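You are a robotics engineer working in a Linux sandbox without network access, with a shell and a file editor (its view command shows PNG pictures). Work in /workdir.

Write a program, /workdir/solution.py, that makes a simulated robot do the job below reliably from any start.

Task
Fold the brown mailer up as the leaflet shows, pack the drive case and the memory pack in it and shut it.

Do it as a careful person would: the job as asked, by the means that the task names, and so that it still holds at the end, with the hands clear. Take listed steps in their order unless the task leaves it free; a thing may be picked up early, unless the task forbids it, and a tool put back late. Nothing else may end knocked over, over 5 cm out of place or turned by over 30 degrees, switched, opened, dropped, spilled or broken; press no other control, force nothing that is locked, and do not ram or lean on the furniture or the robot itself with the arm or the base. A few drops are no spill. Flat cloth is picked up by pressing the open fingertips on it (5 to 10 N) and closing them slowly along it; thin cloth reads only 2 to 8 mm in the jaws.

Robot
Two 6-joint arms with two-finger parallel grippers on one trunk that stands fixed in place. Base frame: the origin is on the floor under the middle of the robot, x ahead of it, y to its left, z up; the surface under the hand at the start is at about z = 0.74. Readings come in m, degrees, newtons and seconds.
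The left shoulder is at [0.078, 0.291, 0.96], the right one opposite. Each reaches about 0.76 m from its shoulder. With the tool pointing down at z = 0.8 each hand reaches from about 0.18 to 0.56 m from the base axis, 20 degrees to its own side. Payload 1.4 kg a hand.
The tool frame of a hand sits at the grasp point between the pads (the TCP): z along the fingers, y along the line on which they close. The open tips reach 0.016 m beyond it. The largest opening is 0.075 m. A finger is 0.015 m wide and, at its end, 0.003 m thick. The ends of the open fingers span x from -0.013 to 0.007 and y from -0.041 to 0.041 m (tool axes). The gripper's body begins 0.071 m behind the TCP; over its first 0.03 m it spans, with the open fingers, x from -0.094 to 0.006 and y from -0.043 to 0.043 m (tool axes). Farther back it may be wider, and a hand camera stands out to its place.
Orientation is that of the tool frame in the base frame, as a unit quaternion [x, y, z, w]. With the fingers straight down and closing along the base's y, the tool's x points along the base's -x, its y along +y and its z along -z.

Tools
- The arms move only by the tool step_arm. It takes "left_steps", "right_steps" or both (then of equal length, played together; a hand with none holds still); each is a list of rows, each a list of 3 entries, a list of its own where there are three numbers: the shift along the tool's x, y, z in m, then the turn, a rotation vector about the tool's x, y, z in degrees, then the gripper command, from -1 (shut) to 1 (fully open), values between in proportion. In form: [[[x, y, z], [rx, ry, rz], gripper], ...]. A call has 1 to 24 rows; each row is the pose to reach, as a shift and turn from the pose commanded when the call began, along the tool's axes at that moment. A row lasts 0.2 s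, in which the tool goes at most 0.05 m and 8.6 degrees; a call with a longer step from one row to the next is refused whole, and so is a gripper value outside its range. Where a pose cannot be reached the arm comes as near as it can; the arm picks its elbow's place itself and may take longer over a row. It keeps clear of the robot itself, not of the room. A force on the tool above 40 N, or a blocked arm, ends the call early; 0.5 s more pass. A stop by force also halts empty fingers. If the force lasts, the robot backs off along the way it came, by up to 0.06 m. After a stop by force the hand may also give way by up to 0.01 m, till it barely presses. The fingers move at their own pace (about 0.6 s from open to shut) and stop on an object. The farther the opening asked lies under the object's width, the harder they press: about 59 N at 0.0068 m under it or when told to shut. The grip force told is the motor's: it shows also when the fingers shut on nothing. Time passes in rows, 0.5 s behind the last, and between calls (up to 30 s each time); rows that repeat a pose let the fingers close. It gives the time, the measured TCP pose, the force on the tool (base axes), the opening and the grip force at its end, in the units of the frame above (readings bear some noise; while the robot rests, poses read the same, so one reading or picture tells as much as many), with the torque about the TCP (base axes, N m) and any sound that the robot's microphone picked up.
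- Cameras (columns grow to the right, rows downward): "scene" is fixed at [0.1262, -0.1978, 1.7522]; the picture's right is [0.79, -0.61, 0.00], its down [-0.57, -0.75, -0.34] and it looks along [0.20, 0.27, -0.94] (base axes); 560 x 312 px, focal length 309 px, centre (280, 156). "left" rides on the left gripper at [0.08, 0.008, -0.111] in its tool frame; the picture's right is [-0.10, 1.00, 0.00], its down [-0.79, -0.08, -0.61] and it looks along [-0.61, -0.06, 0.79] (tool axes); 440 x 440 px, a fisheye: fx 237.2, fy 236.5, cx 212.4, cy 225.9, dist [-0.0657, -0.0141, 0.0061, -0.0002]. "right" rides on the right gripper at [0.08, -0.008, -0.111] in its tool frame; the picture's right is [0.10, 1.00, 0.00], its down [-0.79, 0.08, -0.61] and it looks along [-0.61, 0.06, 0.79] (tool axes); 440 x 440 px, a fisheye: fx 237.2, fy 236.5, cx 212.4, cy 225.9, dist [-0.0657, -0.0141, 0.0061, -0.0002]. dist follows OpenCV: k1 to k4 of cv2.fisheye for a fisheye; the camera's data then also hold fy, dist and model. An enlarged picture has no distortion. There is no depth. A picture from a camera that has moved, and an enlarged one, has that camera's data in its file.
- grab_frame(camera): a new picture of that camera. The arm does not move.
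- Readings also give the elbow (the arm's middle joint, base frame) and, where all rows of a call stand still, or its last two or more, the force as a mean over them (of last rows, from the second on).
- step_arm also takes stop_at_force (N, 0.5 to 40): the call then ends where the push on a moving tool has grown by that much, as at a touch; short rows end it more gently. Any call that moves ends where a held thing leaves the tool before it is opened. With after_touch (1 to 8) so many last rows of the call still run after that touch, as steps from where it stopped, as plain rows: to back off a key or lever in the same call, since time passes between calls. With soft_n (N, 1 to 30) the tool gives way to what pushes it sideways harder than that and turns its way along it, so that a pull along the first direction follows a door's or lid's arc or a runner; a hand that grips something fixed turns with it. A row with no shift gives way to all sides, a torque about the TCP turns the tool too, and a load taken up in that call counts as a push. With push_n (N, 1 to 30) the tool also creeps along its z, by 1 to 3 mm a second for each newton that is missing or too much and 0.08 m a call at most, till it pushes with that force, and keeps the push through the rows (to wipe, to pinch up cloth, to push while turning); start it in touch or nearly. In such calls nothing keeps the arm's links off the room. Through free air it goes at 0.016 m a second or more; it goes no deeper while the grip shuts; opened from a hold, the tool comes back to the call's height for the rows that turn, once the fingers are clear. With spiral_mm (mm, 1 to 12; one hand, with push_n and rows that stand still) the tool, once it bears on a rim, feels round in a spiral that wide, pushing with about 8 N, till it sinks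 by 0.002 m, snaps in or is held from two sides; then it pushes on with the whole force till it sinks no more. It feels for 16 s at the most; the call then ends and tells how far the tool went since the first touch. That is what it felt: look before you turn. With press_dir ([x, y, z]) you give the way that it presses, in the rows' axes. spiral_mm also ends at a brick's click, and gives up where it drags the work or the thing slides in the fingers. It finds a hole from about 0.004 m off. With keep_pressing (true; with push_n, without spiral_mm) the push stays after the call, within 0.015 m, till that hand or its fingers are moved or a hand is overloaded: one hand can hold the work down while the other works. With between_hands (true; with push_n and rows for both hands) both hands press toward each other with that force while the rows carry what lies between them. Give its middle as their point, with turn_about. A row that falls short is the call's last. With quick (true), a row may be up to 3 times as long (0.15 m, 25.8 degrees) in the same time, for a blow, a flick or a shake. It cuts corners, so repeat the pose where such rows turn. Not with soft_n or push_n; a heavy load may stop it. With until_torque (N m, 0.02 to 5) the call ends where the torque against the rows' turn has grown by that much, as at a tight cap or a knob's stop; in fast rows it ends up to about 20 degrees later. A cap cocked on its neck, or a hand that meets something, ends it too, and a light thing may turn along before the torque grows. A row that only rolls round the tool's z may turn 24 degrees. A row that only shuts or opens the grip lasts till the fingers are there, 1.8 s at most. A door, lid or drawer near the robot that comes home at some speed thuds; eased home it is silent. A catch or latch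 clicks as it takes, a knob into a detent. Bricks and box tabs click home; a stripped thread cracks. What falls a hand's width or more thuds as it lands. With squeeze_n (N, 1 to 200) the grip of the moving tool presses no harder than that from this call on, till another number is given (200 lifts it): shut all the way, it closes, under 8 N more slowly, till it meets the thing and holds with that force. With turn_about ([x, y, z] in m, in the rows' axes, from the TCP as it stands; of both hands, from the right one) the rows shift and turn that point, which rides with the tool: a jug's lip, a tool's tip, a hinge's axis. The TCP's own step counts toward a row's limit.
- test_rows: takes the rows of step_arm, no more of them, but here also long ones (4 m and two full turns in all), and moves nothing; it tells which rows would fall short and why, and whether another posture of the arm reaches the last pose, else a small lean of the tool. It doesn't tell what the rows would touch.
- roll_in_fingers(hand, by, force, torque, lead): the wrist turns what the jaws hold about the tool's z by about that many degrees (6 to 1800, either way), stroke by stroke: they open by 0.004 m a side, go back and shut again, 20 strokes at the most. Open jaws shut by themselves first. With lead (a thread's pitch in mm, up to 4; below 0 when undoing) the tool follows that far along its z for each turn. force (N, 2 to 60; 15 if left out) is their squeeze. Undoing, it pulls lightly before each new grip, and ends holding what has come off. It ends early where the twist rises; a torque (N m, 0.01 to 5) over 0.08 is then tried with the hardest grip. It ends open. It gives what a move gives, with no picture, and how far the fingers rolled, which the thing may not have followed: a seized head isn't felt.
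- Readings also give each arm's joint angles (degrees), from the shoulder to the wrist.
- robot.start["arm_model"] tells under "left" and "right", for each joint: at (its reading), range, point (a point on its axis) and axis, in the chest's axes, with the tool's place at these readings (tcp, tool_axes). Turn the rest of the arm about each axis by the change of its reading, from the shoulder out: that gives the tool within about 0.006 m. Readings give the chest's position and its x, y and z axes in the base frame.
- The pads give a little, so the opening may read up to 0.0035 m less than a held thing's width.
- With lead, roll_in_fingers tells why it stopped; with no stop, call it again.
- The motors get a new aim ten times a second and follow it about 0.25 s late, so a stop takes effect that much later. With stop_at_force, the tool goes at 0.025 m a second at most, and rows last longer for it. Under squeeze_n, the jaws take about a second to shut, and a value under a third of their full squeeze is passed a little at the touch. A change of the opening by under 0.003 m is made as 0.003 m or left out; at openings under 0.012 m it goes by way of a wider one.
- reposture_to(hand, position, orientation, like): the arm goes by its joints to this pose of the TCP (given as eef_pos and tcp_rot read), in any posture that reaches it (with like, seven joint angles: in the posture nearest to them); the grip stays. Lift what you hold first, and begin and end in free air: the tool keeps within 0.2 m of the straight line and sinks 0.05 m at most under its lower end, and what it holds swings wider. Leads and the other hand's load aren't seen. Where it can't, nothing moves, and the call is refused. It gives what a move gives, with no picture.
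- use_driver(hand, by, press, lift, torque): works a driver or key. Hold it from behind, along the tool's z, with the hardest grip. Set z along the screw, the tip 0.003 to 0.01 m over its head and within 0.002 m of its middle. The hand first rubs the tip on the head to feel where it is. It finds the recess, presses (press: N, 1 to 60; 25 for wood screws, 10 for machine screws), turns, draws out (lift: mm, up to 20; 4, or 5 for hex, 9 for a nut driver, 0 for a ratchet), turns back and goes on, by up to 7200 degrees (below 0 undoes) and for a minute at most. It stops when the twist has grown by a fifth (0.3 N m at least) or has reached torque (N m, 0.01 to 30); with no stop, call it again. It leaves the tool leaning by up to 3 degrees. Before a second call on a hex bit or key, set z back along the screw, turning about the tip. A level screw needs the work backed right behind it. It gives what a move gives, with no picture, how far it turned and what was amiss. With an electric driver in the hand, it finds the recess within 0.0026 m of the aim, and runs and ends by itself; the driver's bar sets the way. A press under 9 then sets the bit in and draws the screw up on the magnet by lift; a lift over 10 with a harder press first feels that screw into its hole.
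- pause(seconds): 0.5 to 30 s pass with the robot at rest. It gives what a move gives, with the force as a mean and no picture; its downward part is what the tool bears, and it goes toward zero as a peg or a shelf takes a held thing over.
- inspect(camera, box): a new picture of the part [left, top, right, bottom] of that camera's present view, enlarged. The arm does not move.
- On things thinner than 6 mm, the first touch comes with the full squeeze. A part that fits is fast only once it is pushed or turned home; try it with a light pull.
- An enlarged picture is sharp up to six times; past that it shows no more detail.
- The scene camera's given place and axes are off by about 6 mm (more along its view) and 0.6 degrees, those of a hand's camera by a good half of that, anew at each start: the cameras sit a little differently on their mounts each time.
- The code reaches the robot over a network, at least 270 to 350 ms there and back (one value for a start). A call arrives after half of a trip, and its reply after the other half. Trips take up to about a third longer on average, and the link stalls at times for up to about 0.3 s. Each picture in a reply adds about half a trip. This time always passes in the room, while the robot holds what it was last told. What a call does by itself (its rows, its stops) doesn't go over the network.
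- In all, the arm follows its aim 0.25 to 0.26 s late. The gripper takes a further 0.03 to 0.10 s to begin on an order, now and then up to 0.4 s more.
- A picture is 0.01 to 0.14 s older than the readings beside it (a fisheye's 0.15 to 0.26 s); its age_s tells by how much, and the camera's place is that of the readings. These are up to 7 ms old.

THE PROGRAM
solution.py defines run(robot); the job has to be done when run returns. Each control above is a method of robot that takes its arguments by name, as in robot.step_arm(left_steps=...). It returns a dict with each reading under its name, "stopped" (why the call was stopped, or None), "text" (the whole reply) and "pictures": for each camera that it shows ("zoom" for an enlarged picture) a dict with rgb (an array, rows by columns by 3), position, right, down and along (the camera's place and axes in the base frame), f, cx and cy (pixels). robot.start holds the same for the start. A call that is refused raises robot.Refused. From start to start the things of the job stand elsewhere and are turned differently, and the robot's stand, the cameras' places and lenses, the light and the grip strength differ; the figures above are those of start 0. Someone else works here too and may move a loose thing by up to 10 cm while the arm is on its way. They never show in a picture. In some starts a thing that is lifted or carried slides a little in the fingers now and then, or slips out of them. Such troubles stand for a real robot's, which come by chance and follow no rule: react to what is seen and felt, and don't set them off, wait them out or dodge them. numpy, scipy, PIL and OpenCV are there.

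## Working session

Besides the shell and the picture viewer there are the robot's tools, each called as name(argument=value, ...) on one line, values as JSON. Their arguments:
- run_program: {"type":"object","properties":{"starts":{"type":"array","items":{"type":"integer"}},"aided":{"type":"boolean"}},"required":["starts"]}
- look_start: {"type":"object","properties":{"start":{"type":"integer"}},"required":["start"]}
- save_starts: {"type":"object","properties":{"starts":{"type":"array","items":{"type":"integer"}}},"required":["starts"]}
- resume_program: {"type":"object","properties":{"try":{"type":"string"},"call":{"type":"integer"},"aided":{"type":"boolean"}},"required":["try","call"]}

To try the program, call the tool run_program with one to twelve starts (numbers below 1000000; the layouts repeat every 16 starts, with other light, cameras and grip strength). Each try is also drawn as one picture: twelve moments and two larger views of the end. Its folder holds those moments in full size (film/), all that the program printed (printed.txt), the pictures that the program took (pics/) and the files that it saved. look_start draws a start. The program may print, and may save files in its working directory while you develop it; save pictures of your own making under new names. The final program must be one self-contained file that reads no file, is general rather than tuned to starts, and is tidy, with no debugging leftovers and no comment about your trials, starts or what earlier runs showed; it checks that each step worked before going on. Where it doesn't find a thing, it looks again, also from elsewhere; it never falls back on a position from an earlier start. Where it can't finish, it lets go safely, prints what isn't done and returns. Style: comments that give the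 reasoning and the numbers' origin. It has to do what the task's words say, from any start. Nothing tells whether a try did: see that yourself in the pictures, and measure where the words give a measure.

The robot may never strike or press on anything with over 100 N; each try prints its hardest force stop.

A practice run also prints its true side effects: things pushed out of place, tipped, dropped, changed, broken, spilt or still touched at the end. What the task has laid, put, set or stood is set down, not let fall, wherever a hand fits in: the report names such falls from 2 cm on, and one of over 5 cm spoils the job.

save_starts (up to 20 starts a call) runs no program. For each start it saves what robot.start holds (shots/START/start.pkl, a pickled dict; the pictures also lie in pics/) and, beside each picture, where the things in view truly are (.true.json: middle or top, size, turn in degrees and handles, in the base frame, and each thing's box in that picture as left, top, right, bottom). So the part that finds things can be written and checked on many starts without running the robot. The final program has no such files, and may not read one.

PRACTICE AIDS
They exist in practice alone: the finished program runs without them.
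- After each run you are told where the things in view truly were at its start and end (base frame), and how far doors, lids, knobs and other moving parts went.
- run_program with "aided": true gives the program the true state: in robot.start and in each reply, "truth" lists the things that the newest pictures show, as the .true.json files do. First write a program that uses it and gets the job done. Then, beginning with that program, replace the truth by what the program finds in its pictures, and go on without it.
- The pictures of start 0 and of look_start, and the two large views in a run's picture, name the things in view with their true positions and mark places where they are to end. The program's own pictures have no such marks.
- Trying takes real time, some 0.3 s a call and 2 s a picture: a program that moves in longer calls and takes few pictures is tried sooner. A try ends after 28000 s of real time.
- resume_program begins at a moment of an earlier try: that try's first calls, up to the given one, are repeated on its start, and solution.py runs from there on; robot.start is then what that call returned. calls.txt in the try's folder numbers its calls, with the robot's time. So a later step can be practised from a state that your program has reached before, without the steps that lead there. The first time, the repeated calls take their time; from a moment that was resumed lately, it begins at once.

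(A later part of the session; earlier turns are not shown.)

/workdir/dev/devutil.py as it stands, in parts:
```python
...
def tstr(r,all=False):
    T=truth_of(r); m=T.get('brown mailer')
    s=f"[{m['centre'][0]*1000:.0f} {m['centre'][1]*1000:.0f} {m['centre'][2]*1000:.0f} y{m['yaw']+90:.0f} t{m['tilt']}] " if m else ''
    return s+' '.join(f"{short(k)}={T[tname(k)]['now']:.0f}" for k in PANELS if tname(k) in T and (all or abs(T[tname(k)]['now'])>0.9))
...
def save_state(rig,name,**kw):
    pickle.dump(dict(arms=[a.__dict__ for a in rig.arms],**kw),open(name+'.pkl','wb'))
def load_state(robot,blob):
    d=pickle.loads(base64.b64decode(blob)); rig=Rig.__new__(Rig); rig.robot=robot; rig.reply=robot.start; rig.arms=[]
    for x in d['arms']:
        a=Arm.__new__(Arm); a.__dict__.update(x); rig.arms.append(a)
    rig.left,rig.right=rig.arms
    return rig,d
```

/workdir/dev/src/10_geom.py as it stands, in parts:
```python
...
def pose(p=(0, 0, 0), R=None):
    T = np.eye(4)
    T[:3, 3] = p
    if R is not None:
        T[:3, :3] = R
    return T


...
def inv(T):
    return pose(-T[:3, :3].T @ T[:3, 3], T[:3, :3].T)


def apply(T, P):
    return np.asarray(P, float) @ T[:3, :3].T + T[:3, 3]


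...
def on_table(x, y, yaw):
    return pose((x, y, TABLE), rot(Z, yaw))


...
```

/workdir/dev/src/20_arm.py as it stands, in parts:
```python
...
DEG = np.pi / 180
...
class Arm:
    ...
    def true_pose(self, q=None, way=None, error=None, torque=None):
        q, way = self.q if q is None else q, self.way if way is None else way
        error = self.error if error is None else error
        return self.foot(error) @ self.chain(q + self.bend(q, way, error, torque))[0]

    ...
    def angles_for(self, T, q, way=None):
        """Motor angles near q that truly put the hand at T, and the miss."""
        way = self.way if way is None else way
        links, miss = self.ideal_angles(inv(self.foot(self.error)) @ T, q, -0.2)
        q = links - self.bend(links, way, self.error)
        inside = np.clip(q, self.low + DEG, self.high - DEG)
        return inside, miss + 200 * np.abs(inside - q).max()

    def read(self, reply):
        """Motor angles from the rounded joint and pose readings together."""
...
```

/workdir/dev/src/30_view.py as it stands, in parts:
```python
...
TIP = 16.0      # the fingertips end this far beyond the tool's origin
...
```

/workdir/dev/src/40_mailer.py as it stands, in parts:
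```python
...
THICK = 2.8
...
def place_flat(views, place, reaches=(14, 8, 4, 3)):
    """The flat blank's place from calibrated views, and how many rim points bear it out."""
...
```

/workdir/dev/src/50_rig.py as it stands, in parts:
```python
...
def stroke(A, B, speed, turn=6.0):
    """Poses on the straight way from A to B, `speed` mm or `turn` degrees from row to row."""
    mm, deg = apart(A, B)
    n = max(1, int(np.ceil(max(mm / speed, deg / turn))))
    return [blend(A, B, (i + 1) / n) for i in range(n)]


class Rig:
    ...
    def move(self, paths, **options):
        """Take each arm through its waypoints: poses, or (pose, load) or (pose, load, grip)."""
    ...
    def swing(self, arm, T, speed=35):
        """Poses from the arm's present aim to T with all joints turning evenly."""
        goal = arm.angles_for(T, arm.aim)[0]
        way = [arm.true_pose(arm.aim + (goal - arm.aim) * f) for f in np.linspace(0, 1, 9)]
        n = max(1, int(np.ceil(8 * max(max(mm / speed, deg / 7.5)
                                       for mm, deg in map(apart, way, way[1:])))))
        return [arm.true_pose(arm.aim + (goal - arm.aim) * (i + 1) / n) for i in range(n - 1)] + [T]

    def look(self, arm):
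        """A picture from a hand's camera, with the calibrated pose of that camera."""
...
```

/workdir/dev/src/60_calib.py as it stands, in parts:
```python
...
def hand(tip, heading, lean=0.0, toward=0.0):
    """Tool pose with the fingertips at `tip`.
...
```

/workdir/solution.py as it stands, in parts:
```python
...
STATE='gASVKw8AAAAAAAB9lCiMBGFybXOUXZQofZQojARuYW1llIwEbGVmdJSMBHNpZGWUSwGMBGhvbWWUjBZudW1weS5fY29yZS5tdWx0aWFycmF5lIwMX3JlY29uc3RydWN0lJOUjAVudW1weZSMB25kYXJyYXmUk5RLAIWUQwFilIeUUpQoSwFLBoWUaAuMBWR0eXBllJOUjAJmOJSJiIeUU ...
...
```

```bash
cd /workdir; cat dev/src/30_view.py dev/src/40_mailer.py
```

```text
# ------------------------------------------------------------------ pictures

TIP = 16.0      # the fingertips end this far beyond the tool's origin


def stated_pose(picture):
    axes = np.array([picture["right"], picture["down"], picture["along"]], float).T
    return pose(np.array(picture["position"]) * 1000, Rotation.from_matrix(axes).as_matrix())


class View:
    """A picture with its lens and the best known pose of its camera."""

    def __init__(self, picture, camera=None):
        self.lens, self.rgb = picture, np.asarray(picture["rgb"])
        self.camera = stated_pose(picture) if camera is None else camera
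        smooth = cv2.GaussianBlur(self.rgb.astype(np.float32), (0, 0), 0.6)
        self.light = smooth.sum(2)
        self.red = smooth[..., 0] - smooth[..., 1]      # above zero on card, below on the mat

    def project(self, P, camera=None):
        lens = self.lens
        x, y, z = apply(inv(self.camera if camera is None else camera), np.atleast_2d(P)).T
        if "dist" in lens:
            r, k = np.hypot(x, y), lens["dist"]
            a = np.arctan2(r, z)
            a2 = a * a
            s = a * (1 + a2 * (k[0] + a2 * (k[1] + a2 * (k[2] + a2 * k[3])))) / (r + 1e-9)
        else:
            s = 1 / np.maximum(z, 1e-3)
        return np.c_[lens["cx"] + lens["f"] * x * s, lens["cy"] + lens.get("fy", lens["f"]) * y * s]

    @staticmethod
    def sample(image, uv):
        """Values at picture coordinates, in which a pixel's middle is at 0.5."""
        return map_coordinates(image, [uv[..., 1] - .5, uv[..., 0] - .5], order=1, cval=0)

    def across(self, P, way, out, camera=None):
        """Where edge points appear, and the normal of the edge there on the side of `out`."""
        uv = self.project(P, camera)
        t = self.project(P + way, camera) - uv
        n = unit(np.c_[t[:, 1], -t[:, 0]] + 1e-9)
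        return uv, n * np.sign(((self.project(P + out, camera) - uv) * n).sum(1))[:, None]


def strongest_step(profile, allowed, offsets, least):
    """Place of the steepest allowed fall in each profile, sampled every half pixel."""
    fall = profile[:, 4:-8] - profile[:, 8:-4]
    offsets = offsets[6:-6]
    score = np.where(allowed, fall, 0) * (1 - 0.3 * (offsets / offsets[-1]) ** 2)
    rows, k = np.arange(len(fall)), score.argmax(1)
    found = (score[rows, k] > least) & (k > 0) & (k < len(offsets) - 1)
    k = np.clip(k, 1, len(offsets) - 2)
    a, b, c = fall[rows, k - 1], fall[rows, k], fall[rows, k + 1]
    return offsets[k] + 0.5 * np.clip((a - c) / np.minimum(2 * (a - 2 * b + c), -1e-6), -1, 1), found


def card_edges(view, uv, n, reach):
    """How far along n from uv brown card gives way to green mat, and where it does at all."""
    offsets = np.arange(-reach - 3, reach + 3.01, 0.5)
    at = uv[:, None] + offsets[None, :, None] * n[:, None]
    red = view.sample(view.red, at)
    hue = red / (view.sample(view.light, at) + 60)
    return strongest_step(red, (hue[:, :-12] > 0.02) & (hue[:, 12:] < -0.025), offsets, 10)


def finger_edges(view, uv, n, reach):
    """The same for a dark finger against anything lighter."""
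    offsets = np.arange(-reach - 3, reach + 3.01, 0.5)
    light = view.sample(view.light, uv[:, None] + offsets[None, :, None] * n[:, None])
    return strongest_step(-light, light[:, :-12] < 0.75 * light[:, 12:], offsets, 25)


def solve_robust(residual, x, steps, pull, scale, rounds=4):
    """Gauss-Newton that lets residuals far over `scale` go.

    `pull` is the prior as (mean, spread). Returns the solution, its information matrix and
    the residuals.
    """
    mean, spread = pull
    for _ in range(rounds):
        r = residual(x)
        J = np.array([(residual(x + d) - r) / d.sum() for d in np.diag(steps)]).T
        weighted = J / (scale ** 2 + r ** 2)[:, None]
        info = weighted.T @ J
        x = x - np.linalg.solve(info + np.diag(spread ** -2.0),
                                weighted.T @ r + (x - mean) / spread ** 2)
    return x, info, residual(x)


# ------------------------------------------------------------------ the mailer

# The mailer's frame lies under the middle of its floor: x toward the lid, y to the left, z up.
# Sizes were measured on rectified pictures of the flat blank.
THICK = 2.8


def mirrored(half):
    return half + [(x, -y) for x, y in reversed(half)]


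def make_panels():
    """name: (parent, a point of the crease, the crease's axis, outline in the flat blank)."""
    ear = [(57.3, 90), (57.3, 135.8), (61.2, 139.8), (97, 139.8), (111.2, 114.8), (112.7, 90)]
    panels = {
        "floor": (None, None, None, mirrored([(-54, 93), (54, 93)])),
        "front": ("floor", (-54, 0), Y, mirrored(
            [(-104, 1), (-105.5, 5.5), (-109.5, 9.5), (-115, 11), (-115, 90.2), (-54, 90.2)])),
        "back": ("floor", (54, 0), -Y, mirrored([(54, 90.2), (115.2, 90.2)])),
        "lid": ("back", (115.2, 0), -Y, mirrored([(115.2, 82.3), (219.5, 82.3)])),
        "flap": ("lid", (219.5, 0), -Y, mirrored(
            [(219.5, 77.3), (252, 77.3), (260, 75.7), (267.6, 70.5), (272, 63.3), (273.7, 55.5)])),
    }
    for s in (1, -1):
        for name, parent, y, outline in (
                ("front ear", "front", 90, [(-x, y) for x, y in reversed(ear)]),
                ("back ear", "back", 90, ear),
                ("outer", "floor", 93, [(-55.4, 93), (-55.4, 154.4), (55.4, 154.4), (55.4, 93)]),
                ("top", ("outer", s), 154.2, [(-51.3, 154.2), (-51, 161), (51, 161), (51.3, 154.2)]),
                ("inner", ("top", s), 161, [(-51, 161), (-48.2, 219.8), (48.2, 219.8), (51, 161)]),
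                ("wing", "lid", 82, [(118, 82), (119, 90.5), (123, 99.6), (128.4, 107.4),
                                     (136.9, 116.1), (148.6, 125.4), (162, 133.7), (194.3, 133.7),
                                     (212.7, 82)])):
            panels[name, s] = (parent, (0, s * y), s * X, [(x, s * y) for x, y in outline[::s]])
    return panels


PANELS = make_panels()


class Mailer:
    """Where the mailer lies and how far each crease is folded (degrees; 90 in the shut box)."""

    def __init__(self, place):
        self.place = np.array(place, float)         # x, y, and the turn about z in degrees
        self.fold = {name: 0.0 for name in PANELS if name != "floor"}

    @property
    def frame(self):
        return on_table(*self.place)

    def panel_poses(self, changes=None, frame=None):
        """For each panel, the pose that takes points of the flat blank to where they are now."""
        fold = {**self.fold, **(changes or {})}
        poses = {"floor": self.frame if frame is None else frame}
        for name, (parent, at, axis, _) in PANELS.items():
            if parent:
                R, at = spin(axis * fold[name] * DEG), np.r_[at, THICK / 2]
                poses[name] = poses[parent] @ pose(at - R @ at, R)
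        return poses


def rim_samples(step=4.0):
    """Points on the flat blank's rim, the way the rim runs there, and its outward normal."""
    solids = [np.float32(p[3]) for p in PANELS.values()]
    points, ways = along_edges([p[3] + p[3][:1] for p in PANELS.values()], step)
    out = np.c_[-ways[:, 1], ways[:, 0]]
    free = [all(cv2.pointPolygonTest(s, tuple(p + n * d), False) < 0 for s in solids for d in (1, 4))
            for p, n in zip(points, out)]
    return tuple(np.c_[a[free], np.zeros(sum(free))] for a in (points, ways, out))


RIM = rim_samples()
POSE_STEPS = np.r_[[1e-2] * 3, [1e-4] * 3]


def rim_targets(view, camera, reach):
    """Rim points of the flat blank, seen from `camera` in its frame, and the edges found."""
    P, way, out = RIM
    turned_away = ((camera[:3, 3] - P) * out).sum(1) < 0    # then the upper corner is the outline
    P = P + np.outer(turned_away * THICK, Z)
    uv, n = view.across(P, way, out, camera)
    shift, found = card_edges(view, uv, n, reach)
    return P[found], n[found], ((uv * n).sum(1) + shift)[found]


def camera_from_blank(view, camera, reaches=(24, 16, 10, 6, 4, 3, 3)):
    """The camera's pose in the flat blank's frame, its information matrix, and the fit's count."""
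    info, count = np.zeros((6, 6)), 0
    for reach in reaches:
        P, n, target = rim_targets(view, camera, reach)
        if len(P) < 30:
            return camera, info, 0
        x, info, r = solve_robust(
            lambda x: (view.project(P, camera @ twist(x)) * n).sum(1) - target, np.zeros(6),
            POSE_STEPS, (np.zeros(6), np.r_[[8] * 3, [4 * DEG] * 3]), max(0.5, reach / 6), 3)
        camera, count = camera @ twist(x), int((np.abs(r) < 0.7).sum())
    return camera, info, count


def finger_outline():
    """Points on the outline of the open fingers, as the hand's own camera sees it (tool frame)."""
    lines = (((6.1, 2.45, 13), (6.1, 6.35, -9), 6, Y), ((6.1, 8.65, -16), (6.1, 20.8, -45), 6, Y),
             ((-13.1, 0, 9), (-35.9, 0, -25), 10, -Y), ((6.1, 0.8, 15.5), (6.1, 1.2, 15.5), 3, Z))
    rows = [(p * (1, s, 1), unit(np.subtract(b, a)) * (1, s, 1), out * (1, s, 1))
            for s in (1, -1) for a, b, n, out in lines for p in np.linspace(a, b, n) + 38.1 * Y]
    return tuple(np.array(column) for column in zip(*rows))


def seat_from_fingers(arm, views):
    """The camera's seat error from pictures of the wide open fingers, with its information."""
    P, way, out = finger_outline()
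    x, prior = np.zeros(6), (np.zeros(6), Arm.SPREAD[Arm.SEAT])
    for reach in (12, 6, 3, 2, 2):
        uv, n = views[0].across(P, way, out, arm.mount @ twist(x))
        shifts = np.ma.array([np.ma.array(shift, mask=~found) for shift, found in
                              (finger_edges(view, uv, n, reach) for view in views)])
        shift = np.ma.median(shifts, 0)
        ok, target = ~np.ma.getmaskarray(shift), (uv * n).sum(1) + shift.filled(0)
        x, info, _ = solve_robust(
            lambda x: ((views[0].project(P, arm.mount @ twist(x)) * n).sum(1) - target)[ok],
            x, POSE_STEPS, prior, max(0.4, reach / 6))
    return x, info


def whitener(info, floor):
    """Matrix that scales a 6-vector by its uncertainty: that of `info`, plus `floor`."""
    cover = np.linalg.inv(info + np.diag(1e-4 / floor ** 2)) + np.diag(floor ** 2)
    return np.linalg.cholesky(np.linalg.inv(cover)).T


def fit_arms(arms, sights, seats, place, place_spread):
    """Fit both arms' errors and the blank's place to sights of the flat blank.

    A sight is (arm, motor angles, ways, camera pose in the blank's frame, information).
    """
    size = len(Arm.USUAL)
    floor = np.r_[[.3] * 3, [.06 * DEG] * 3]        # what the model of the arm leaves unexplained
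    rows = [(arm, q, way, arm.weight_torques(q), inv(camera), whitener(info, floor))
            for arm, q, way, camera, info in sights]

    def residual(x):
        errors = {arm: x[3 + i * size:3 + (i + 1) * size] for i, arm in enumerate(arms)}
        to_blank, r = inv(on_table(*x[:3])), []
        for arm, q, way, torque, from_seen, white in rows:
            e = errors[arm]
            D = from_seen @ to_blank @ arm.true_pose(q, way, e, torque) @ arm.camera_seat(e)
            r.append(white @ gap(np.eye(4), D))
        for arm, (seat, info) in seats.items():
            r.append(whitener(info, floor / 3) @ (errors[arm][Arm.SEAT] - seat))
        return np.concatenate(r) / 3        # so that the robust fit lets go from 3 sigma on

    spread = np.r_[place_spread, np.tile(Arm.SPREAD, len(arms))]
    prior = np.r_[place, np.tile(Arm.USUAL, len(arms))], 3 * spread
    x = np.concatenate([place] + [arm.error for arm in arms])
    for scale in (30, 4, 1):
        x, _, r = solve_robust(lambda x: residual(x) / scale, x, spread / 100,
                               (prior[0], prior[1] * scale), 1, 1 if scale > 1 else 2)
    for i, arm in enumerate(arms):
        arm.error = x[3 + i * size:3 + (i + 1) * size]
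    return x[:3], 3 * r


def place_flat(views, place, reaches=(14, 8, 4, 3)):
    """The flat blank's place from calibrated views, and how many rim points bear it out."""
    place = np.array(place, float)
    for reach in reaches:
        seen = [(v, *rim_targets(v, inv(on_table(*place)) @ v.camera, reach)) for v in views]
        place, _, r = solve_robust(
            lambda x: np.concatenate([(v.project(apply(on_table(*x), P)) * n).sum(1) - target
                                      for v, P, n, target in seen]),
            place, np.full(3, 1e-2), (place, np.array([20, 20, 10.])), max(0.7, reach / 5), 3)
    return place, int((np.abs(r) < 1.5).sum())
```

```bash
cd /workdir; cat dev/src/50_rig.py dev/src/60_calib.py dev/devutil.py dev/build.sh dev/last.sh dev/e5.py
```

```text
# ------------------------------------------------------------------ moving

DOWN = np.diag([-1.0, 1.0, -1.0])       # fingers straight down, camera toward the robot
NO_LOAD = np.zeros(3)


def stroke(A, B, speed, turn=6.0):
    """Poses on the straight way from A to B, `speed` mm or `turn` degrees from row to row."""
    mm, deg = apart(A, B)
    n = max(1, int(np.ceil(max(mm / speed, deg / turn))))
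    return [blend(A, B, (i + 1) / n) for i in range(n)]


class Rig:
    """Both arms, moved by true poses, and the cameras."""

    def __init__(self, robot):
        self.robot = robot
        self.left, self.right = self.arms = [Arm(n, robot.start) for n in ("left", "right")]
        self.reply = robot.start

    def send(self, commands, **options):
        """Play motor commands, {arm: [(angles, grip), ...]}, as rows; the shorter list waits."""
        length = max(len(c) for c in commands.values())
        rows = {arm: [(arm.chain(q)[0], q, grip) for q, grip in c + c[-1:] * (length - len(c))]
                for arm, c in commands.items()}
        fine = {arm: [] for arm in rows}
        last = {arm: arm.chain(arm.sent)[0] for arm in rows}
        for i in range(length):         # split what exceeds the limit of 50 mm and 8.6 degrees
            n = max(len(stroke(last[arm], r[i][0], 48, 8.3)) for arm, r in rows.items())
            for arm, r in rows.items():
                fine[arm] += [(blend(last[arm], r[i][0], (k + 1) / n), *r[i][1:]) for k in range(n)]
                last[arm] = r[i][0]
        for first in range(0, len(fine[arm]), 24):
            steps = {}
            for arm, r in fine.items():
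                origin, part = inv(arm.chain(arm.sent)[0]), r[first:first + 24]
                steps[arm.name + "_steps"] = [
                    [(D[:3, 3] / 1000).tolist(), np.degrees(rotvec(D[:3, :3])).tolist(), float(grip)]
                    for D, grip in ((origin @ T, grip) for T, _, grip in part)]
                arm.sent = arm.ideal_angles(part[-1][0], part[-1][1], -0.2)[0]
            self.take(self.robot.step_arm(**steps, **options))
            if self.reply["stopped"]:
                print("stopped:", self.reply["stopped"])
                return False
        return True

    def take(self, reply):
        self.reply = reply
        for arm in self.arms:
            arm.read(reply)

    def move(self, paths, **options):
        """Take each arm through its waypoints: poses, or (pose, load) or (pose, load, grip)."""
        commands = {}
        for arm, path in paths.items():
            commands[arm] = []
            for point in path:
                T, load, arm.grip = (*point, arm.grip)[:3] if isinstance(point, tuple) \
                    else (point, NO_LOAD, arm.grip)
                q, miss = arm.command_for(T, load)
                if miss > 3:
                    print("out of reach", arm.name, round(miss), T[:3, 3].round(), np.degrees(q).round())
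                commands[arm].append((np.clip(q, arm.low, arm.high), arm.grip))
        return self.send(commands, **options)

    def settle(self, *arms, within=0.8):
        """In free air: nudge the joints that stuck short of their aim."""
        for _ in range(3):
            commands = {}
            for arm in arms:
                if np.linalg.norm(arm.tip_error()) > within:
                    short = arm.aim - arm.q
                    way = np.where(np.abs(short) > 0.05 * DEG, np.sign(short), 0)
                    q = np.where(way == 0, arm.sent, np.where(
                        way == arm.way, arm.sent + short, arm.aim + 0.8 * arm.FRICTION * way))
                    arm.way = np.where(way == 0, arm.way, way)
                    arm.aim = arm.angles_for(arm.goal, arm.aim)[0]
                    commands[arm] = [(q, arm.grip)]
            if not commands:
                return
            self.send(commands)

    def swing(self, arm, T, speed=35):
        """Poses from the arm's present aim to T with all joints turning evenly."""
        goal = arm.angles_for(T, arm.aim)[0]
        way = [arm.true_pose(arm.aim + (goal - arm.aim) * f) for f in np.linspace(0, 1, 9)]
        n = max(1, int(np.ceil(8 * max(max(mm / speed, deg / 7.5)
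                                       for mm, deg in map(apart, way, way[1:])))))
        return [arm.true_pose(arm.aim + (goal - arm.aim) * (i + 1) / n) for i in range(n - 1)] + [T]

    def look(self, arm):
        """A picture from a hand's camera, with the calibrated pose of that camera."""
        self.seen = self.robot.grab_frame(camera=arm.name)
        view = View(self.seen["pictures"][arm.name])
        view.q = arm.ideal_angles(view.camera @ inv(arm.mount), arm.q, -0.2)[0]
        view.way = np.tanh((arm.sent - view.q) / 0.002)
        view.camera = arm.true_pose(view.q, view.way) @ arm.camera_seat()
        return view


# ------------------------------------------------------------------ calibration

def hand(tip, heading, lean=0.0, toward=0.0):
    """Tool pose with the fingertips at `tip`.

    The camera looks toward `heading` (degrees about z); the fingers point down, and by `lean`
    degrees toward the direction `toward`.
    """
    R = rot(rot(Z, toward) @ -Y, lean) @ rot(Z, heading) @ DOWN
    return pose(np.asarray(tip, float) - TIP * R[:, 2], R)


def park(rig, *arms):
    rig.move({arm: rig.swing(arm, hand((280, 430 * arm.side, 960), 0)) for arm in arms})


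def calibrate(rig, place):
    """Picture the flat blank from several postures of each arm and fit the arms' errors."""
    sights, seats = [], {}
    middle = apply(on_table(*place), (60, 0, 0))
    park(rig, *rig.arms)
    for arm in rig.arms:
        s, views = arm.side, []
        # (x, y from the blank's middle, height, heading, lean, toward), as for the left arm
        for dx, dy, z, heading, lean, toward in (
                (-90, 120, 130, -50, 0, 0), (-120, 20, 70, -10, 25, 0), (-60, 150, 60, -110, 35, -90),
                (20, 100, 90, -150, 10, -120), (-20, 30, 70, -70, 20, -30), (-130, -40, 70, 30, 30, -40),
                (-80, 80, 100, 10, 20, -100)):
            T = hand(middle + (dx, s * dy, z), s * heading, lean, s * toward)
            if arm.angles_for(T, arm.aim)[1] > 1:
                print("skip", arm.name, dx, dy)
                continue
            rig.move({arm: rig.swing(arm, T) + [T]})
            view = rig.look(arm)
            guess = inv(on_table(*place)) @ view.camera
            tries = [(0, 0)] if views else [(0, 0), (4, 0), (-4, 0), (0, 4), (0, -4)]
            camera, info, count = max(
                (camera_from_blank(view, guess @ twist(np.array([0, 0, 0, a, b, 0]) * DEG))
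                 for a, b in tries), key=lambda fit: fit[2])
            print(arm.name, count, gap(guess, camera)[:3])
            if count > 100:
                views.append(view)
                sights.append((arm, view.q, view.way, camera, info))
                if len(views) == 1:
                    place = fit_arms(rig.arms, sights, seats, place, np.array([8, 8, 1.]))[0]
        seats[arm] = seat_from_fingers(arm, views)
        park(rig, arm)
    place, r = fit_arms(rig.arms, sights, seats, place, np.array([8, 8, 1.]))
    print("calibration", place, r.reshape(-1, 6).std(0))
    for arm in rig.arms:
        arm.goal = arm.true_pose(arm.aim)
    return place


# ---- development helpers
import pickle, base64
np.set_printoptions(precision=1,suppress=True,linewidth=200)
def tname(k):
    if isinstance(k,tuple): return 'brown mailer '+('left ' if k[1]>0 else 'right ')+{'outer':'outer wall','top':'wall top','inner':'inner wall','wing':'lid wing'}.get(k[0],k[0])
    return 'brown mailer '+{'front':'front wall','back':'back wall','flap':'tuck flap'}.get(k,k)
def short(k): return (k[0].replace('front ear','fe').replace('back ear','be')+('L' if k[1]>0 else 'R')) if isinstance(k,tuple) else k
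def truth_of(r): return {t['name']:t for t in r.get('truth',[])}
def tstr(r,all=False):
    T=truth_of(r); m=T.get('brown mailer')
    s=f"[{m['centre'][0]*1000:.0f} {m['centre'][1]*1000:.0f} {m['centre'][2]*1000:.0f} y{m['yaw']+90:.0f} t{m['tilt']}] " if m else ''
    return s+' '.join(f"{short(k)}={T[tname(k)]['now']:.0f}" for k in PANELS if tname(k) in T and (all or abs(T[tname(k)]['now'])>0.9))
def true_place(r):
    T=truth_of(r); m=T['brown mailer']; return np.array([m['centre'][0]*1000,m['centre'][1]*1000,m['yaw']+90.])
def save_state(rig,name,**kw):
    pickle.dump(dict(arms=[a.__dict__ for a in rig.arms],**kw),open(name+'.pkl','wb'))
def load_state(robot,blob):
    d=pickle.loads(base64.b64decode(blob)); rig=Rig.__new__(Rig); rig.robot=robot; rig.reply=robot.start; rig.arms=[]
    for x in d['arms']:
        a=Arm.__new__(Arm); a.__dict__.update(x); rig.arms.append(a)
    rig.left,rig.right=rig.arms
    return rig,d
#!/bin/bash
# build.sh experiment.py [state.pkl]
cd /workdir
cat dev/src/[1-8]*.py dev/devutil.py > solution.py
if [ -n "$2" ]; then echo "STATE='$(base64 -w0 $2)'" >> solution.py; fi
cat $1 >> solution.py
python3 -m py_compile solution.py
#!/bin/bash
# last.sh cols scale [n last pictures] [run dir]: montage of the program's pictures
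cd /workdir; d=${4:-$(ls -dt runs/*/ | head -1)}
python3 dev/mont.py pics/m.png $1 $2 $(ls $d/pics/*.png | tail -${3:-8})
def run(robot):
    rig,d=load_state(robot,STATE); L,R=rig.arms; place=d['place']; M=on_table(*place); yaw=place[2]
    def H(p,heading,lean=0,toward=0,pt=(0,0,TIP)):
        T=hand(p,heading,lean,toward); return M@T@pose(np.array([0,0,TIP])-pt)
    def rel(a,pt=(0,0,TIP)): return apply(inv(M),apply(a.true_pose(),pt))
    L.grip=1;R.grip=-1
    TL=H((40,-10,THICK),0,10,0)
    TL=H((60,-10,THICK),180-180,0,0)
    TL=H((100,-25,THICK),-90,0,0) if False else H((90,-25,THICK),0,0,0)
    rig.move({L:rig.swing(L,pose(40*Z)@TL)})
    rig.move({L:stroke(L.goal,TL,8)+[(TL,-10*Z)]*2})
    for name,grip,heading,lean,pt,F in (
        ('y10',-1,90,10,(0,-2.5,TIP),4),('x0',-1,180,0,(6,0,TIP),4),('pad0',1,90,0,(0,38,TIP),4),('y45one',1,90,45,(0,38,TIP),4),('y55one',1,90,55,(0,38,TIP),7),('slant50',-1,0,55,(-5,0,TIP),4)):
        if heading==180: continue
        R.grip=grip
        T=H((-128,-25,0),heading,lean,0,pt)
        if R.angles_for(T,R.aim)[1]>1: print(name,'unreachable'); continue
        rig.move({R:rig.swing(R,pose(30*Z)@T)})
        v=rig.look(R); place,n=place_flat([v],place); M=on_table(*place); u=M[:3,0]
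        T=H((-124,-25,0),heading,lean,0,pt)
        rig.move({R:stroke(R.goal,T,8)+[(T,-1.5*Z)]*2})
        print(name,'down',place,n,rel(R,pt),tstr(rig.seen))
        T=H((-115,-25,0),heading,lean,0,pt)
        rig.move({R:[(t,-1.5*Z) for t in stroke(R.goal,T,2)]+[(T,-1.5*Z+u*f) for f in np.linspace(1,F,4)]}); print('  push',rel(R,pt),R.force,tstr(rig.reply))
        for a in (1,4,10):
            r=61; c,s=np.cos(a*DEG),np.sin(a*DEG)
            T=H((-54-r*c,-25,r*s),heading,lean,0,pt)
            rig.move({R:[(t,F*(u*c-Z*s)) for t in stroke(R.goal,T,1)]}); print('  ',a,rel(R,pt),R.force,tstr(rig.reply))
        rig.look(R)
        rig.move({R:stroke(R.goal,pose(-30*u+10*Z)@R.goal,10)}); print('  off',tstr(rig.reply))
        rig.move({R:stroke(R.goal,pose(30*Z)@R.goal,20)})
    save_state(rig,'s',place=place)
```

View /workdir/start0/pics/000_scene.png

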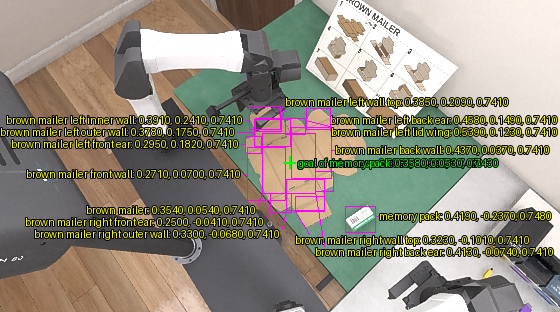

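```bash
cd /workdir; ls runs/008_start3 runs/008_start3/pics runs/009_start3 runs/009_start3/pics | head -80; cat runs/008_start3/printed.txt; python3 - <<'E'
import json
for t in json.load(open('/workdir/shots/3/pics/000_scene.true.json')): print(t)
E
```

```text
runs/008_start3:
calls.txt
film
film.png
pics
printed.txt
s.pkl
solution.py

runs/008_start3/pics:
040_right.json
040_right.png
042_right.json
042_right.png
050_right.json
050_right.png
051_left.json
051_left.png
058_right.json
058_right.png

runs/009_start3:
calls.txt
film
film.png
pics
printed.txt
s.pkl
solution.py

runs/009_start3/pics:
042_right.json
042_right.png
050_right.json
050_right.png
054_right.json
054_right.png
062_right.json
062_right.png
067_right.json
067_right.png
075_right.json
075_right.png
079_right.json
079_right.png
087_right.json
087_right.png
091_right.json
091_right.png
098_right.json
098_right.png
down [ 8.3 52.5  0.6] [-123.3  -51.4   -0.1] [383 -11 741 y7 t0] front=0 back=0 lid=-0 feL=0 beL=0 outerL=0 topL=-0 innerL=-0 wingL=-0 feR=0 outerR=0 topR=-0
push [-113.3  -51.4    0.9] [-2.7 -1.5  0.4] [384 -11 741 y8 t0] 
5 [-101.5  -45.9   10.6] [-0.8 -0.6 -0.1] [385 -11 741 y9 t0] 
10 [-99.5 -43.4  15.3] [-1.1 -1.1 -1.4] [385 -11 741 y9 t0] 
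20 [-97.5 -45.3  25.3] [-0.9 -0.2 -0.7] [385 -11 741 y9 t0] 
30 [-94.8 -46.3  34.1] [ 0.7 -0.3 -2.6] [385 -11 741 y9 t0] 
45 [-87.8 -49.4  45.4] [ 0.1  0.  -1.9] [385 -11 741 y9 t0] 
off [385 -11 741 y9 t0] 
wait [385 -11 741 y9 t0] 
wait [385 -11 741 y9 t0] 
time_s
things
```

View /workdir/runs/008_start3/film.png

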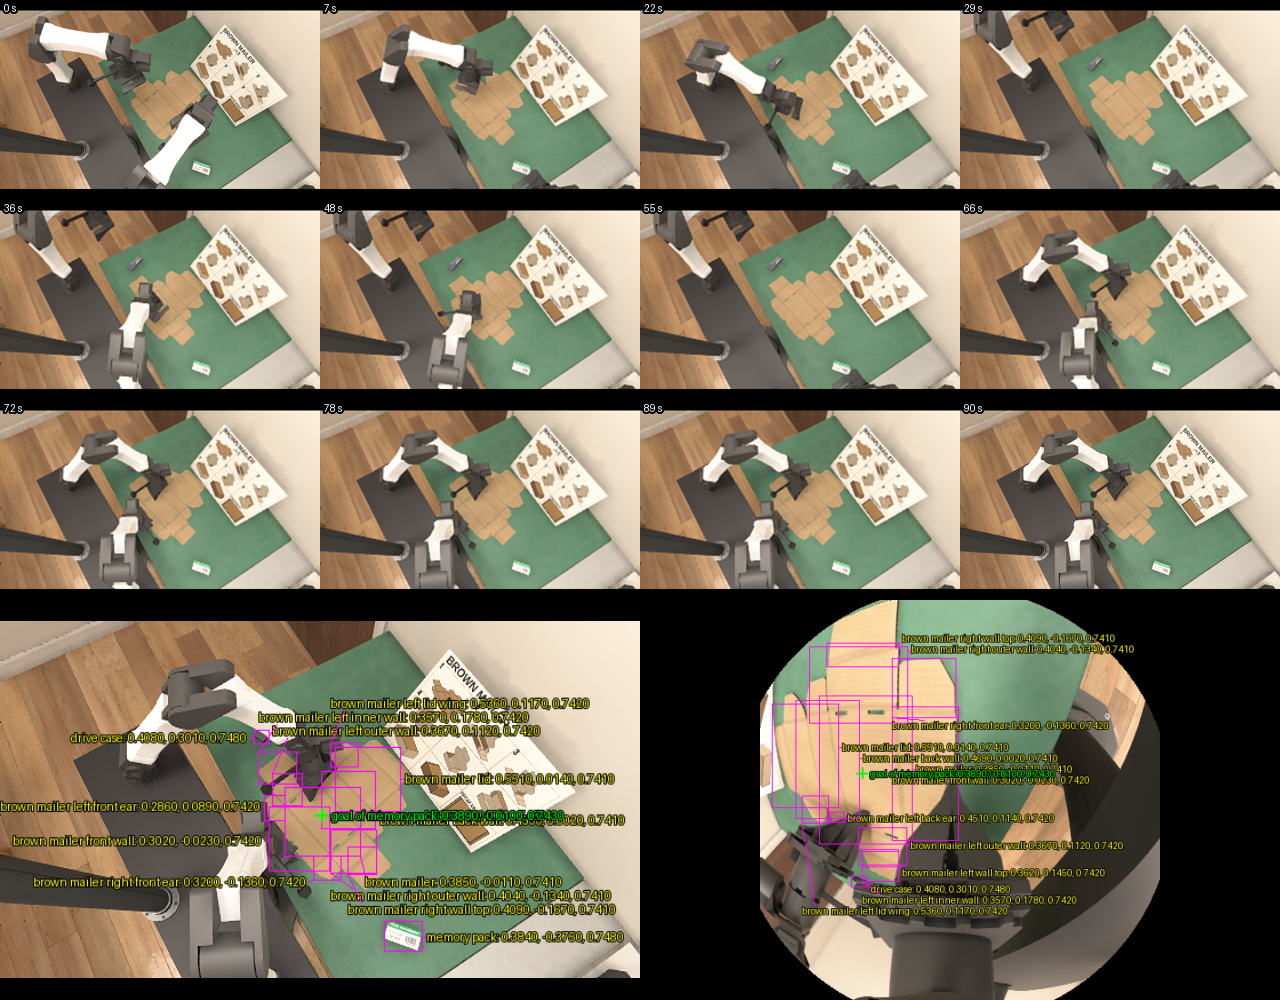

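```bash
cd /workdir; python3 - <<'E'
import json
for t in json.load(open('/workdir/shots/3/pics/000_scene.true.json'))['things']: print(t)
E
ls pics; ls runs/008_start3/film
```

```text
{'name': 'brown mailer', 'centre': [0.383, -0.011, 0.741], 'size': [0.186, 0.108, 0.003], 'yaw': -83.0, 'tilt': 0, 'foot_top_z': [0.74, 0.743], 'box': [249, 140, 313, 205]}
{'name': 'drive case', 'centre': [0.408, 0.301, 0.748], 'size': [0.104, 0.038, 0.016], 'yaw': -161.0, 'tilt': 0, 'foot_top_z': [0.74, 0.756]}
{'name': 'brown mailer inside', 'top': [0.387, -0.011, 0.743], 'size': [0.142, 0.081], 'yaw': -83.0}
{'name': 'memory pack', 'centre': [0.384, -0.375, 0.748], 'size': [0.084, 0.044, 0.017], 'yaw': -52.0, 'tilt': 0, 'foot_top_z': [0.74, 0.757], 'box': [336, 262, 369, 288]}
{'name': 'brown mailer right inner wall', 'centre': [0.408, -0.201, 0.741], 'handles': [[0.411, -0.223, 0.741]], 'moves': 'turns', 'axis': [-0.99, -0.13, 0.0], 'pivot': [0.404, -0.171, 0.741], 'now': 0.0, 'shut_open': [90.0, 0.0]}
{'name': 'brown mailer right wall top', 'centre': [0.404, -0.168, 0.741], 'moves': 'turns', 'axis': [-0.99, -0.13, 0.0], 'pivot': [0.404, -0.164, 0.741], 'now': 0.0, 'shut_open': [90.0, 0.0]}
{'name': 'brown mailer right front ear', 'centre': [0.316, -0.135, 0.741], 'handles': [[0.322, -0.152, 0.741]], 'moves': 'turns', 'axis': [-0.99, -0.13, 0.0], 'pivot': [0.311, -0.111, 0.741], 'now': -0.0, 'shut_open': [90.0, 0.0], 'box': [273, 205, 297, 227]}
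{'name': 'brown mailer right outer wall', 'centre': [0.4, -0.134, 0.741], 'moves': 'turns', 'axis': [-0.99, -0.13, 0.0], 'pivot': [0.396, -0.104, 0.741], 'now': -0.0, 'shut_open': [90.0, 0.0], 'box': [288, 198, 309, 220]}
{'name': 'brown mailer left front ear', 'centre': [0.286, 0.091, 0.741], 'handles': [[0.288, 0.109, 0.741]], 'moves': 'turns', 'axis': [0.99, 0.13, 0.0], 'pivot': [0.287, 0.067, 0.741], 'now': -0.0, 'shut_open': [90.0, 0.0], 'box': [229, 151, 248, 173]}
{'name': 'brown mailer right back ear', 'centre': [0.481, -0.113, 0.741], 'handles': [[0.479, -0.132, 0.741]], 'moves': 'turns', 'axis': [-0.99, -0.13, 0.0], 'pivot': [0.48, -0.089, 0.741], 'now': 0.0, 'shut_open': [90.0, 0.0]}
{'name': 'brown mailer left outer wall', 'centre': [0.367, 0.112, 0.741], 'moves': 'turns', 'axis': [0.99, 0.13, 0.0], 'pivot': [0.371, 0.081, 0.741], 'now': -0.0, 'shut_open': [90.0, 0.0], 'box': [237, 126, 275, 160]}
{'name': 'brown mailer left wall top', 'centre': [0.363, 0.145, 0.741], 'moves': 'turns', 'axis': [0.99, 0.13, 0.0], 'pivot': [0.363, 0.142, 0.741], 'now': 0.0, 'shut_open': [90.0, 0.0], 'box': [237, 126, 262, 146]}
{'name': 'brown mailer left inner wall', 'centre': [0.358, 0.178, 0.741], 'handles': [[0.356, 0.2, 0.741]], 'moves': 'turns', 'axis': [0.99, 0.13, 0.0], 'pivot': [0.362, 0.149, 0.741], 'now': 0.0, 'shut_open': [90.0, 0.0], 'box': [229, 121, 261, 145]}
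{'name': 'brown mailer front wall', 'centre': [0.3, -0.022, 0.741], 'moves': 'turns', 'axis': [-0.13, 0.99, 0.0], 'pivot': [0.33, -0.018, 0.741], 'now': 0.0, 'shut_open': [90.0, 0.0], 'box': [234, 161, 287, 218]}
{'name': 'brown mailer back wall', 'centre': [0.467, 0.0, 0.741], 'moves': 'turns', 'axis': [0.13, -0.99, 0.0], 'pivot': [0.437, -0.004, 0.741], 'now': -0.0, 'shut_open': [90.0, 0.0], 'box': [276, 129, 327, 182]}
{'name': 'brown mailer left back ear', 'centre': [0.451, 0.112, 0.741], 'handles': [[0.445, 0.13, 0.741]], 'moves': 'turns', 'axis': [0.99, 0.13, 0.0], 'pivot': [0.456, 0.089, 0.741], 'now': 0.0, 'shut_open': [90.0, 0.0], 'box': [267, 122, 289, 140]}
blank.npy
blank.png
leaf.png
m.png
scenes0.png
scenes1.png
00_0s.png
01_7s.png
02_22s.png
03_29s.png
04_36s.png
05_48s.png
06_55s.png
07_66s.png
08_72s.png
09_78s.png
10_89s.png
11_90s.png
```

```bash
cd /workdir; python3 - <<'E'
import re
s=open('dev/src/50_rig.py').read()
s=s.replace('''                print("stopped:", self.reply["stopped"])
                return False''','''                print("stopped:", self.reply["stopped"])
                for arm in fine:        # a stop leaves the measured pose as the commanded one
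                    arm.sent, arm.aim, arm.goal = arm.q.copy(), arm.q.copy(), arm.true_pose()
                return False''')
open('dev/src/50_rig.py','w').write(s)
E
cat > dev/off.py <<'E'
# offline access to the sources
import glob,pickle
exec(''.join(open(f).read() for f in sorted(glob.glob('/workdir/dev/src/[1-8]*.py')))+open('/workdir/dev/devutil.py').read())
def offline(path):
    class Rb: start={}
    return load_state(Rb,base64.b64encode(open(path,'rb').read()))
E
cat > dev/e6.py <<'E'
def run(robot):
    rig,d=load_state(robot,STATE); L,R=rig.arms; place=d['place']; M=on_table(*place); yaw=place[2]
    def H(p,heading,lean=0,toward=0,pt=(0,0,TIP)):
        T=hand(p,heading,lean,toward); return M@T@pose(np.array([0,0,TIP])-pt)
    def rel(a,pt=(0,0,TIP)): return apply(inv(M),apply(a.true_pose(),pt))
    L.grip=1;R.grip=-1
    TL=H((30,-5,THICK),-90,30,-90,(6,0,TIP))
    rig.move({L:rig.swing(L,pose(40*Z)@TL)})
    rig.move({L:stroke(L.goal,TL,8)+[(TL,-12*Z)]*2})
    print('hold',rel(L),L.force)
    for name,grip,heading,lean,pt,F in (
        ('y10',-1,90,10,(0,-2.5,TIP),4),('pad0',1,90,0,(0,38,TIP),4),('y30one',1,90,30,(0,38,TIP),4),('y50one',1,90,50,(0,38,TIP),5),('x30',-1,0,30,(6,0,TIP),4)):
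        R.grip=grip
        if grip>0:
            T=H((-128,-25,0),heading,lean,0,pt); T2=H((-128,-25,0),heading,lean,0,(0,-38,TIP))
            if T2[0,3]>T[0,3]: pt=(0,-38,TIP)
        T=H((-128,-25,0),heading,lean,0,pt)
        if R.angles_for(T,R.aim)[1]>1: print(name,'unreachable'); continue
        rig.move({R:rig.swing(R,pose(30*Z)@T)})
        v=rig.look(R); place,n=place_flat([v],place); M=on_table(*place); u=M[:3,0]
        T=H((-124,-25,0),heading,lean,0,pt)
        rig.move({R:stroke(R.goal,T,8)+[(T,-1.5*Z)]*2})
        print(name,pt,'down',place,n,rel(R,pt),tstr(rig.seen))
        T=H((-115,-25,0),heading,lean,0,pt)
        rig.move({R:[(t,-1.5*Z) for t in stroke(R.goal,T,2)]+[(T,-1.5*Z+u*f) for f in np.linspace(1,F,4)]}); print('  push',rel(R,pt),R.force,tstr(rig.reply))
        for a in (1,4,10):
            r=61; c,s=np.cos(a*DEG),np.sin(a*DEG)
            T=H((-54-r*c,-25,r*s),heading,lean,0,pt)
            rig.move({R:[(t,F*(u*c-Z*s)) for t in stroke(R.goal,T,1)]}); print('  ',a,rel(R,pt),R.force,tstr(rig.reply))
        rig.look(R)
        rig.move({R:stroke(R.goal,pose(-30*u+10*Z)@R.goal,10)}); print('  off',tstr(rig.reply))
        rig.move({R:stroke(R.goal,pose(30*Z)@R.goal,20)})
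    save_state(rig,'s',place=place)
E
python3 - <<'E'
exec(open('/workdir/dev/off.py').read())
rig,d=offline('/workdir/runs/006_start3/cal.pkl'); L,R=rig.arms; M=on_table(*d['place'])
def H(p,heading,lean=0,toward=0,pt=(0,0,TIP)):
    T=hand(p,heading,lean,toward); return M@T@pose(np.array([0,0,TIP])-pt)
T=H((30,-5,THICK),-90,30,-90,(6,0,TIP)); q,m=L.angles_for(T,L.aim); print(np.degrees(q),m,apply(T,(97,0,-120)))
for name,grip,heading,lean,pt,F in (
        ('y10',-1,90,10,(0,-2.5,TIP),4),('pad0',1,90,0,(0,-38,TIP),4),('y30one',1,90,30,(0,-38,TIP),4),('y50one',1,90,50,(0,-38,TIP),5),('x30',-1,0,30,(6,0,TIP),4)):
    T=H((-128,-25,0),heading,lean,0,pt); q,m=R.angles_for(T,R.aim); print(name,np.degrees(q),m,T[:3,1],apply(T,(97,0,-120)),apply(T,(0,0,-120)))
print(np.degrees(R.low),np.degrees(R.high))
E
```

```text
[ 38.   43.2  98.3  13.1  68.6 -38.9] 0.00010707846988630317 [384.1 134.8 815.1]
y10 [ 61.9  30.2 122.9  19.3  98.2 -35.4] 1.6208148831516343e-05 [-1.  -0.1 -0.2] [ 236.9 -151.2  873.5] [223.9 -55.1 873.5]
pad0 [ 62.4  30.4 121.3  26.6  90.  -34.4] 1.1943548336198352e-05 [-1.  -0.1  0. ] [ 225.1 -152.8  876. ] [212.1 -56.7 876. ]
y30one [ 77.   31.9 136.6  -1.7 118.1 -22.6] 0.00027308314762996 [-0.9 -0.1 -0.5] [ 162.7 -161.2  838.8] [149.8 -65.1 838.8]
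y50one [ 85.1  43.4 138.7 -18.1 138.6 -18.1] 0.0011749929013732242 [-0.6 -0.1 -0.8] [ 135.3 -164.9  798.3] [122.3 -68.8 798.3]
x30 [ 59.   21.3 138.6  -1.4 113.2  48.2] 0.00011151399355679048 [-0.1  1.   0. ] [104.3 -71.2 812.3] [187.5 -60.  860.8]
[-148.  -88.    2.  -88.    2. -118.] [173. 118. 175.  88. 178. 118.]
```

```bash
cd /workdir; cat > dev/e6.py <<'E'
def run(robot):
    rig,d=load_state(robot,STATE); L,R=rig.arms; place=d['place']; M=on_table(*place); yaw=place[2]
    def H(p,heading,lean=0,toward=0,pt=(0,0,TIP)):
        T=hand(p,heading,lean,toward); return M@T@pose(np.array([0,0,TIP])-pt)
    def rel(a,pt=(0,0,TIP)): return apply(inv(M),apply(a.true_pose(),pt))
    L.grip=1;R.grip=-1
    TL=H((75,10,THICK),-90,30,-90,(6,0,TIP))
    rig.move({L:rig.swing(L,pose(40*Z)@TL)})
    rig.move({L:stroke(L.goal,TL,8)+[(TL,-12*Z)]*2})
    print('hold',rel(L),L.force)
    for name,grip,heading,lean,pt,F in (
        ('y10',-1,0,10,(0,2.5,TIP),4),('pad0',1,0,0,(0,-38,TIP),4),('y30one',1,0,30,(0,-38,TIP),4),('y50one',1,0,50,(0,-38,TIP),5),('slant45',-1,90,45,(-5,0,TIP),4)):
        R.grip=grip
        T=H((78,-152,0),heading,lean,90,pt)
        if R.angles_for(T,R.aim)[1]>1: print(name,'unreachable'); continue
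        rig.move({R:rig.swing(R,pose(30*Z)@T)})
        v=rig.look(R); place,n=place_flat([v],place); M=on_table(*place); u=M[:3,1]
        T=H((78,-149,0),heading,lean,90,pt)
        rig.move({R:stroke(R.goal,T,8)+[(T,-1.5*Z)]*2})
        print(name,pt,'down',place,n,rel(R,pt),tstr(rig.seen))
        T=H((78,-140,0),heading,lean,90,pt)
        rig.move({R:[(t,-1.5*Z) for t in stroke(R.goal,T,2)]+[(T,-1.5*Z+u*f) for f in np.linspace(1,F,4)]}); print('  push',rel(R,pt),R.force,tstr(rig.reply))
        for a in (1,4,10):
            r=50; c,s=np.cos(a*DEG),np.sin(a*DEG)
            T=H((78,-90-r*c,r*s),heading,lean,90,pt)
            rig.move({R:[(t,F*(u*c-Z*s)) for t in stroke(R.goal,T,1)]}); print('  ',a,rel(R,pt),R.force,tstr(rig.reply))
        rig.look(R)
        rig.move({R:stroke(R.goal,pose(-30*u+10*Z)@R.goal,10)}); print('  off',tstr(rig.reply))
        rig.move({R:stroke(R.goal,pose(30*Z)@R.goal,20)})
    save_state(rig,'s',place=place)
E
python3 - <<'E'
exec(open('/workdir/dev/off.py').read())
rig,d=offline('/workdir/runs/006_start3/cal.pkl'); L,R=rig.arms; M=on_table(*d['place'])
def H(p,heading,lean=0,toward=0,pt=(0,0,TIP)):
    T=hand(p,heading,lean,toward); return M@T@pose(np.array([0,0,TIP])-pt)
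T=H((75,10,THICK),-90,30,-90,(6,0,TIP)); q,m=L.angles_for(T,L.aim); print(np.degrees(q),m,apply(T,(97,0,-120)),apply(T,(0,0,-120)))
for name,grip,heading,lean,pt,F in (('y10',-1,0,10,(0,2.5,TIP),4),('pad0',1,0,0,(0,-38,TIP),4),('y30one',1,0,30,(0,-38,TIP),4),('y50one',1,0,50,(0,-38,TIP),5),('slant45',-1,90,45,(-5,0,TIP),4)):
    T=H((78,-149,0),heading,lean,90,pt); q,m=R.angles_for(T,R.aim); print(name,np.degrees(q),m,T[:3,1],apply(T,(97,0,-120)),apply(T,(0,0,-120)))
E
```

```text
[ 32.6  47.6  89.7  19.3  66.7 -44.5] 4.269569392615699e-05 [426.7 155.6 815.1] [437.9  72.4 863.6]
y10 [14.9 58.3 69.2 49.5 80.3  8.2] 0.00024010882760127668 [-0.1  1.   0.2] [ 377.8 -185.8  873.5] [ 474.  -172.9  873.5]
pad0 [23.3 62.2 60.7 55.4 90.3 16.4] 0.00016751919429758744 [-0.1  1.   0. ] [ 369.3 -122.3  876. ] [ 465.4 -109.4  876. ]
y30one [12.  57.5 71.3 46.8 60.3  5.9] 6.309682092027653e-05 [-0.1  0.9  0.5] [ 379.  -194.8  876.8] [ 475.2 -181.8  876.8]
y50one [ 5.1 62.5 69.2 49.4 40.3 -3. ] 3.641169563713875e-05 [-0.1  0.6  0.8] [ 385.  -239.   856.5] [ 481.1 -226.1  856.5]
slant45 [  6.7  51.7  88.5  38.9  45.2 -90.4] 0.0004933469124677016 [-1.  -0.1  0. ] [ 492.9 -313.8  764. ] [ 483.8 -245.9  832.6]
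```

```bash
cd /workdir; sed -i "s/('pad0',1,0,0,/('pad6',1,0,6,/" dev/e6.py; dev/build.sh dev/e6.py runs/006_start3/cal.pkl
```

```text
(no output)
```

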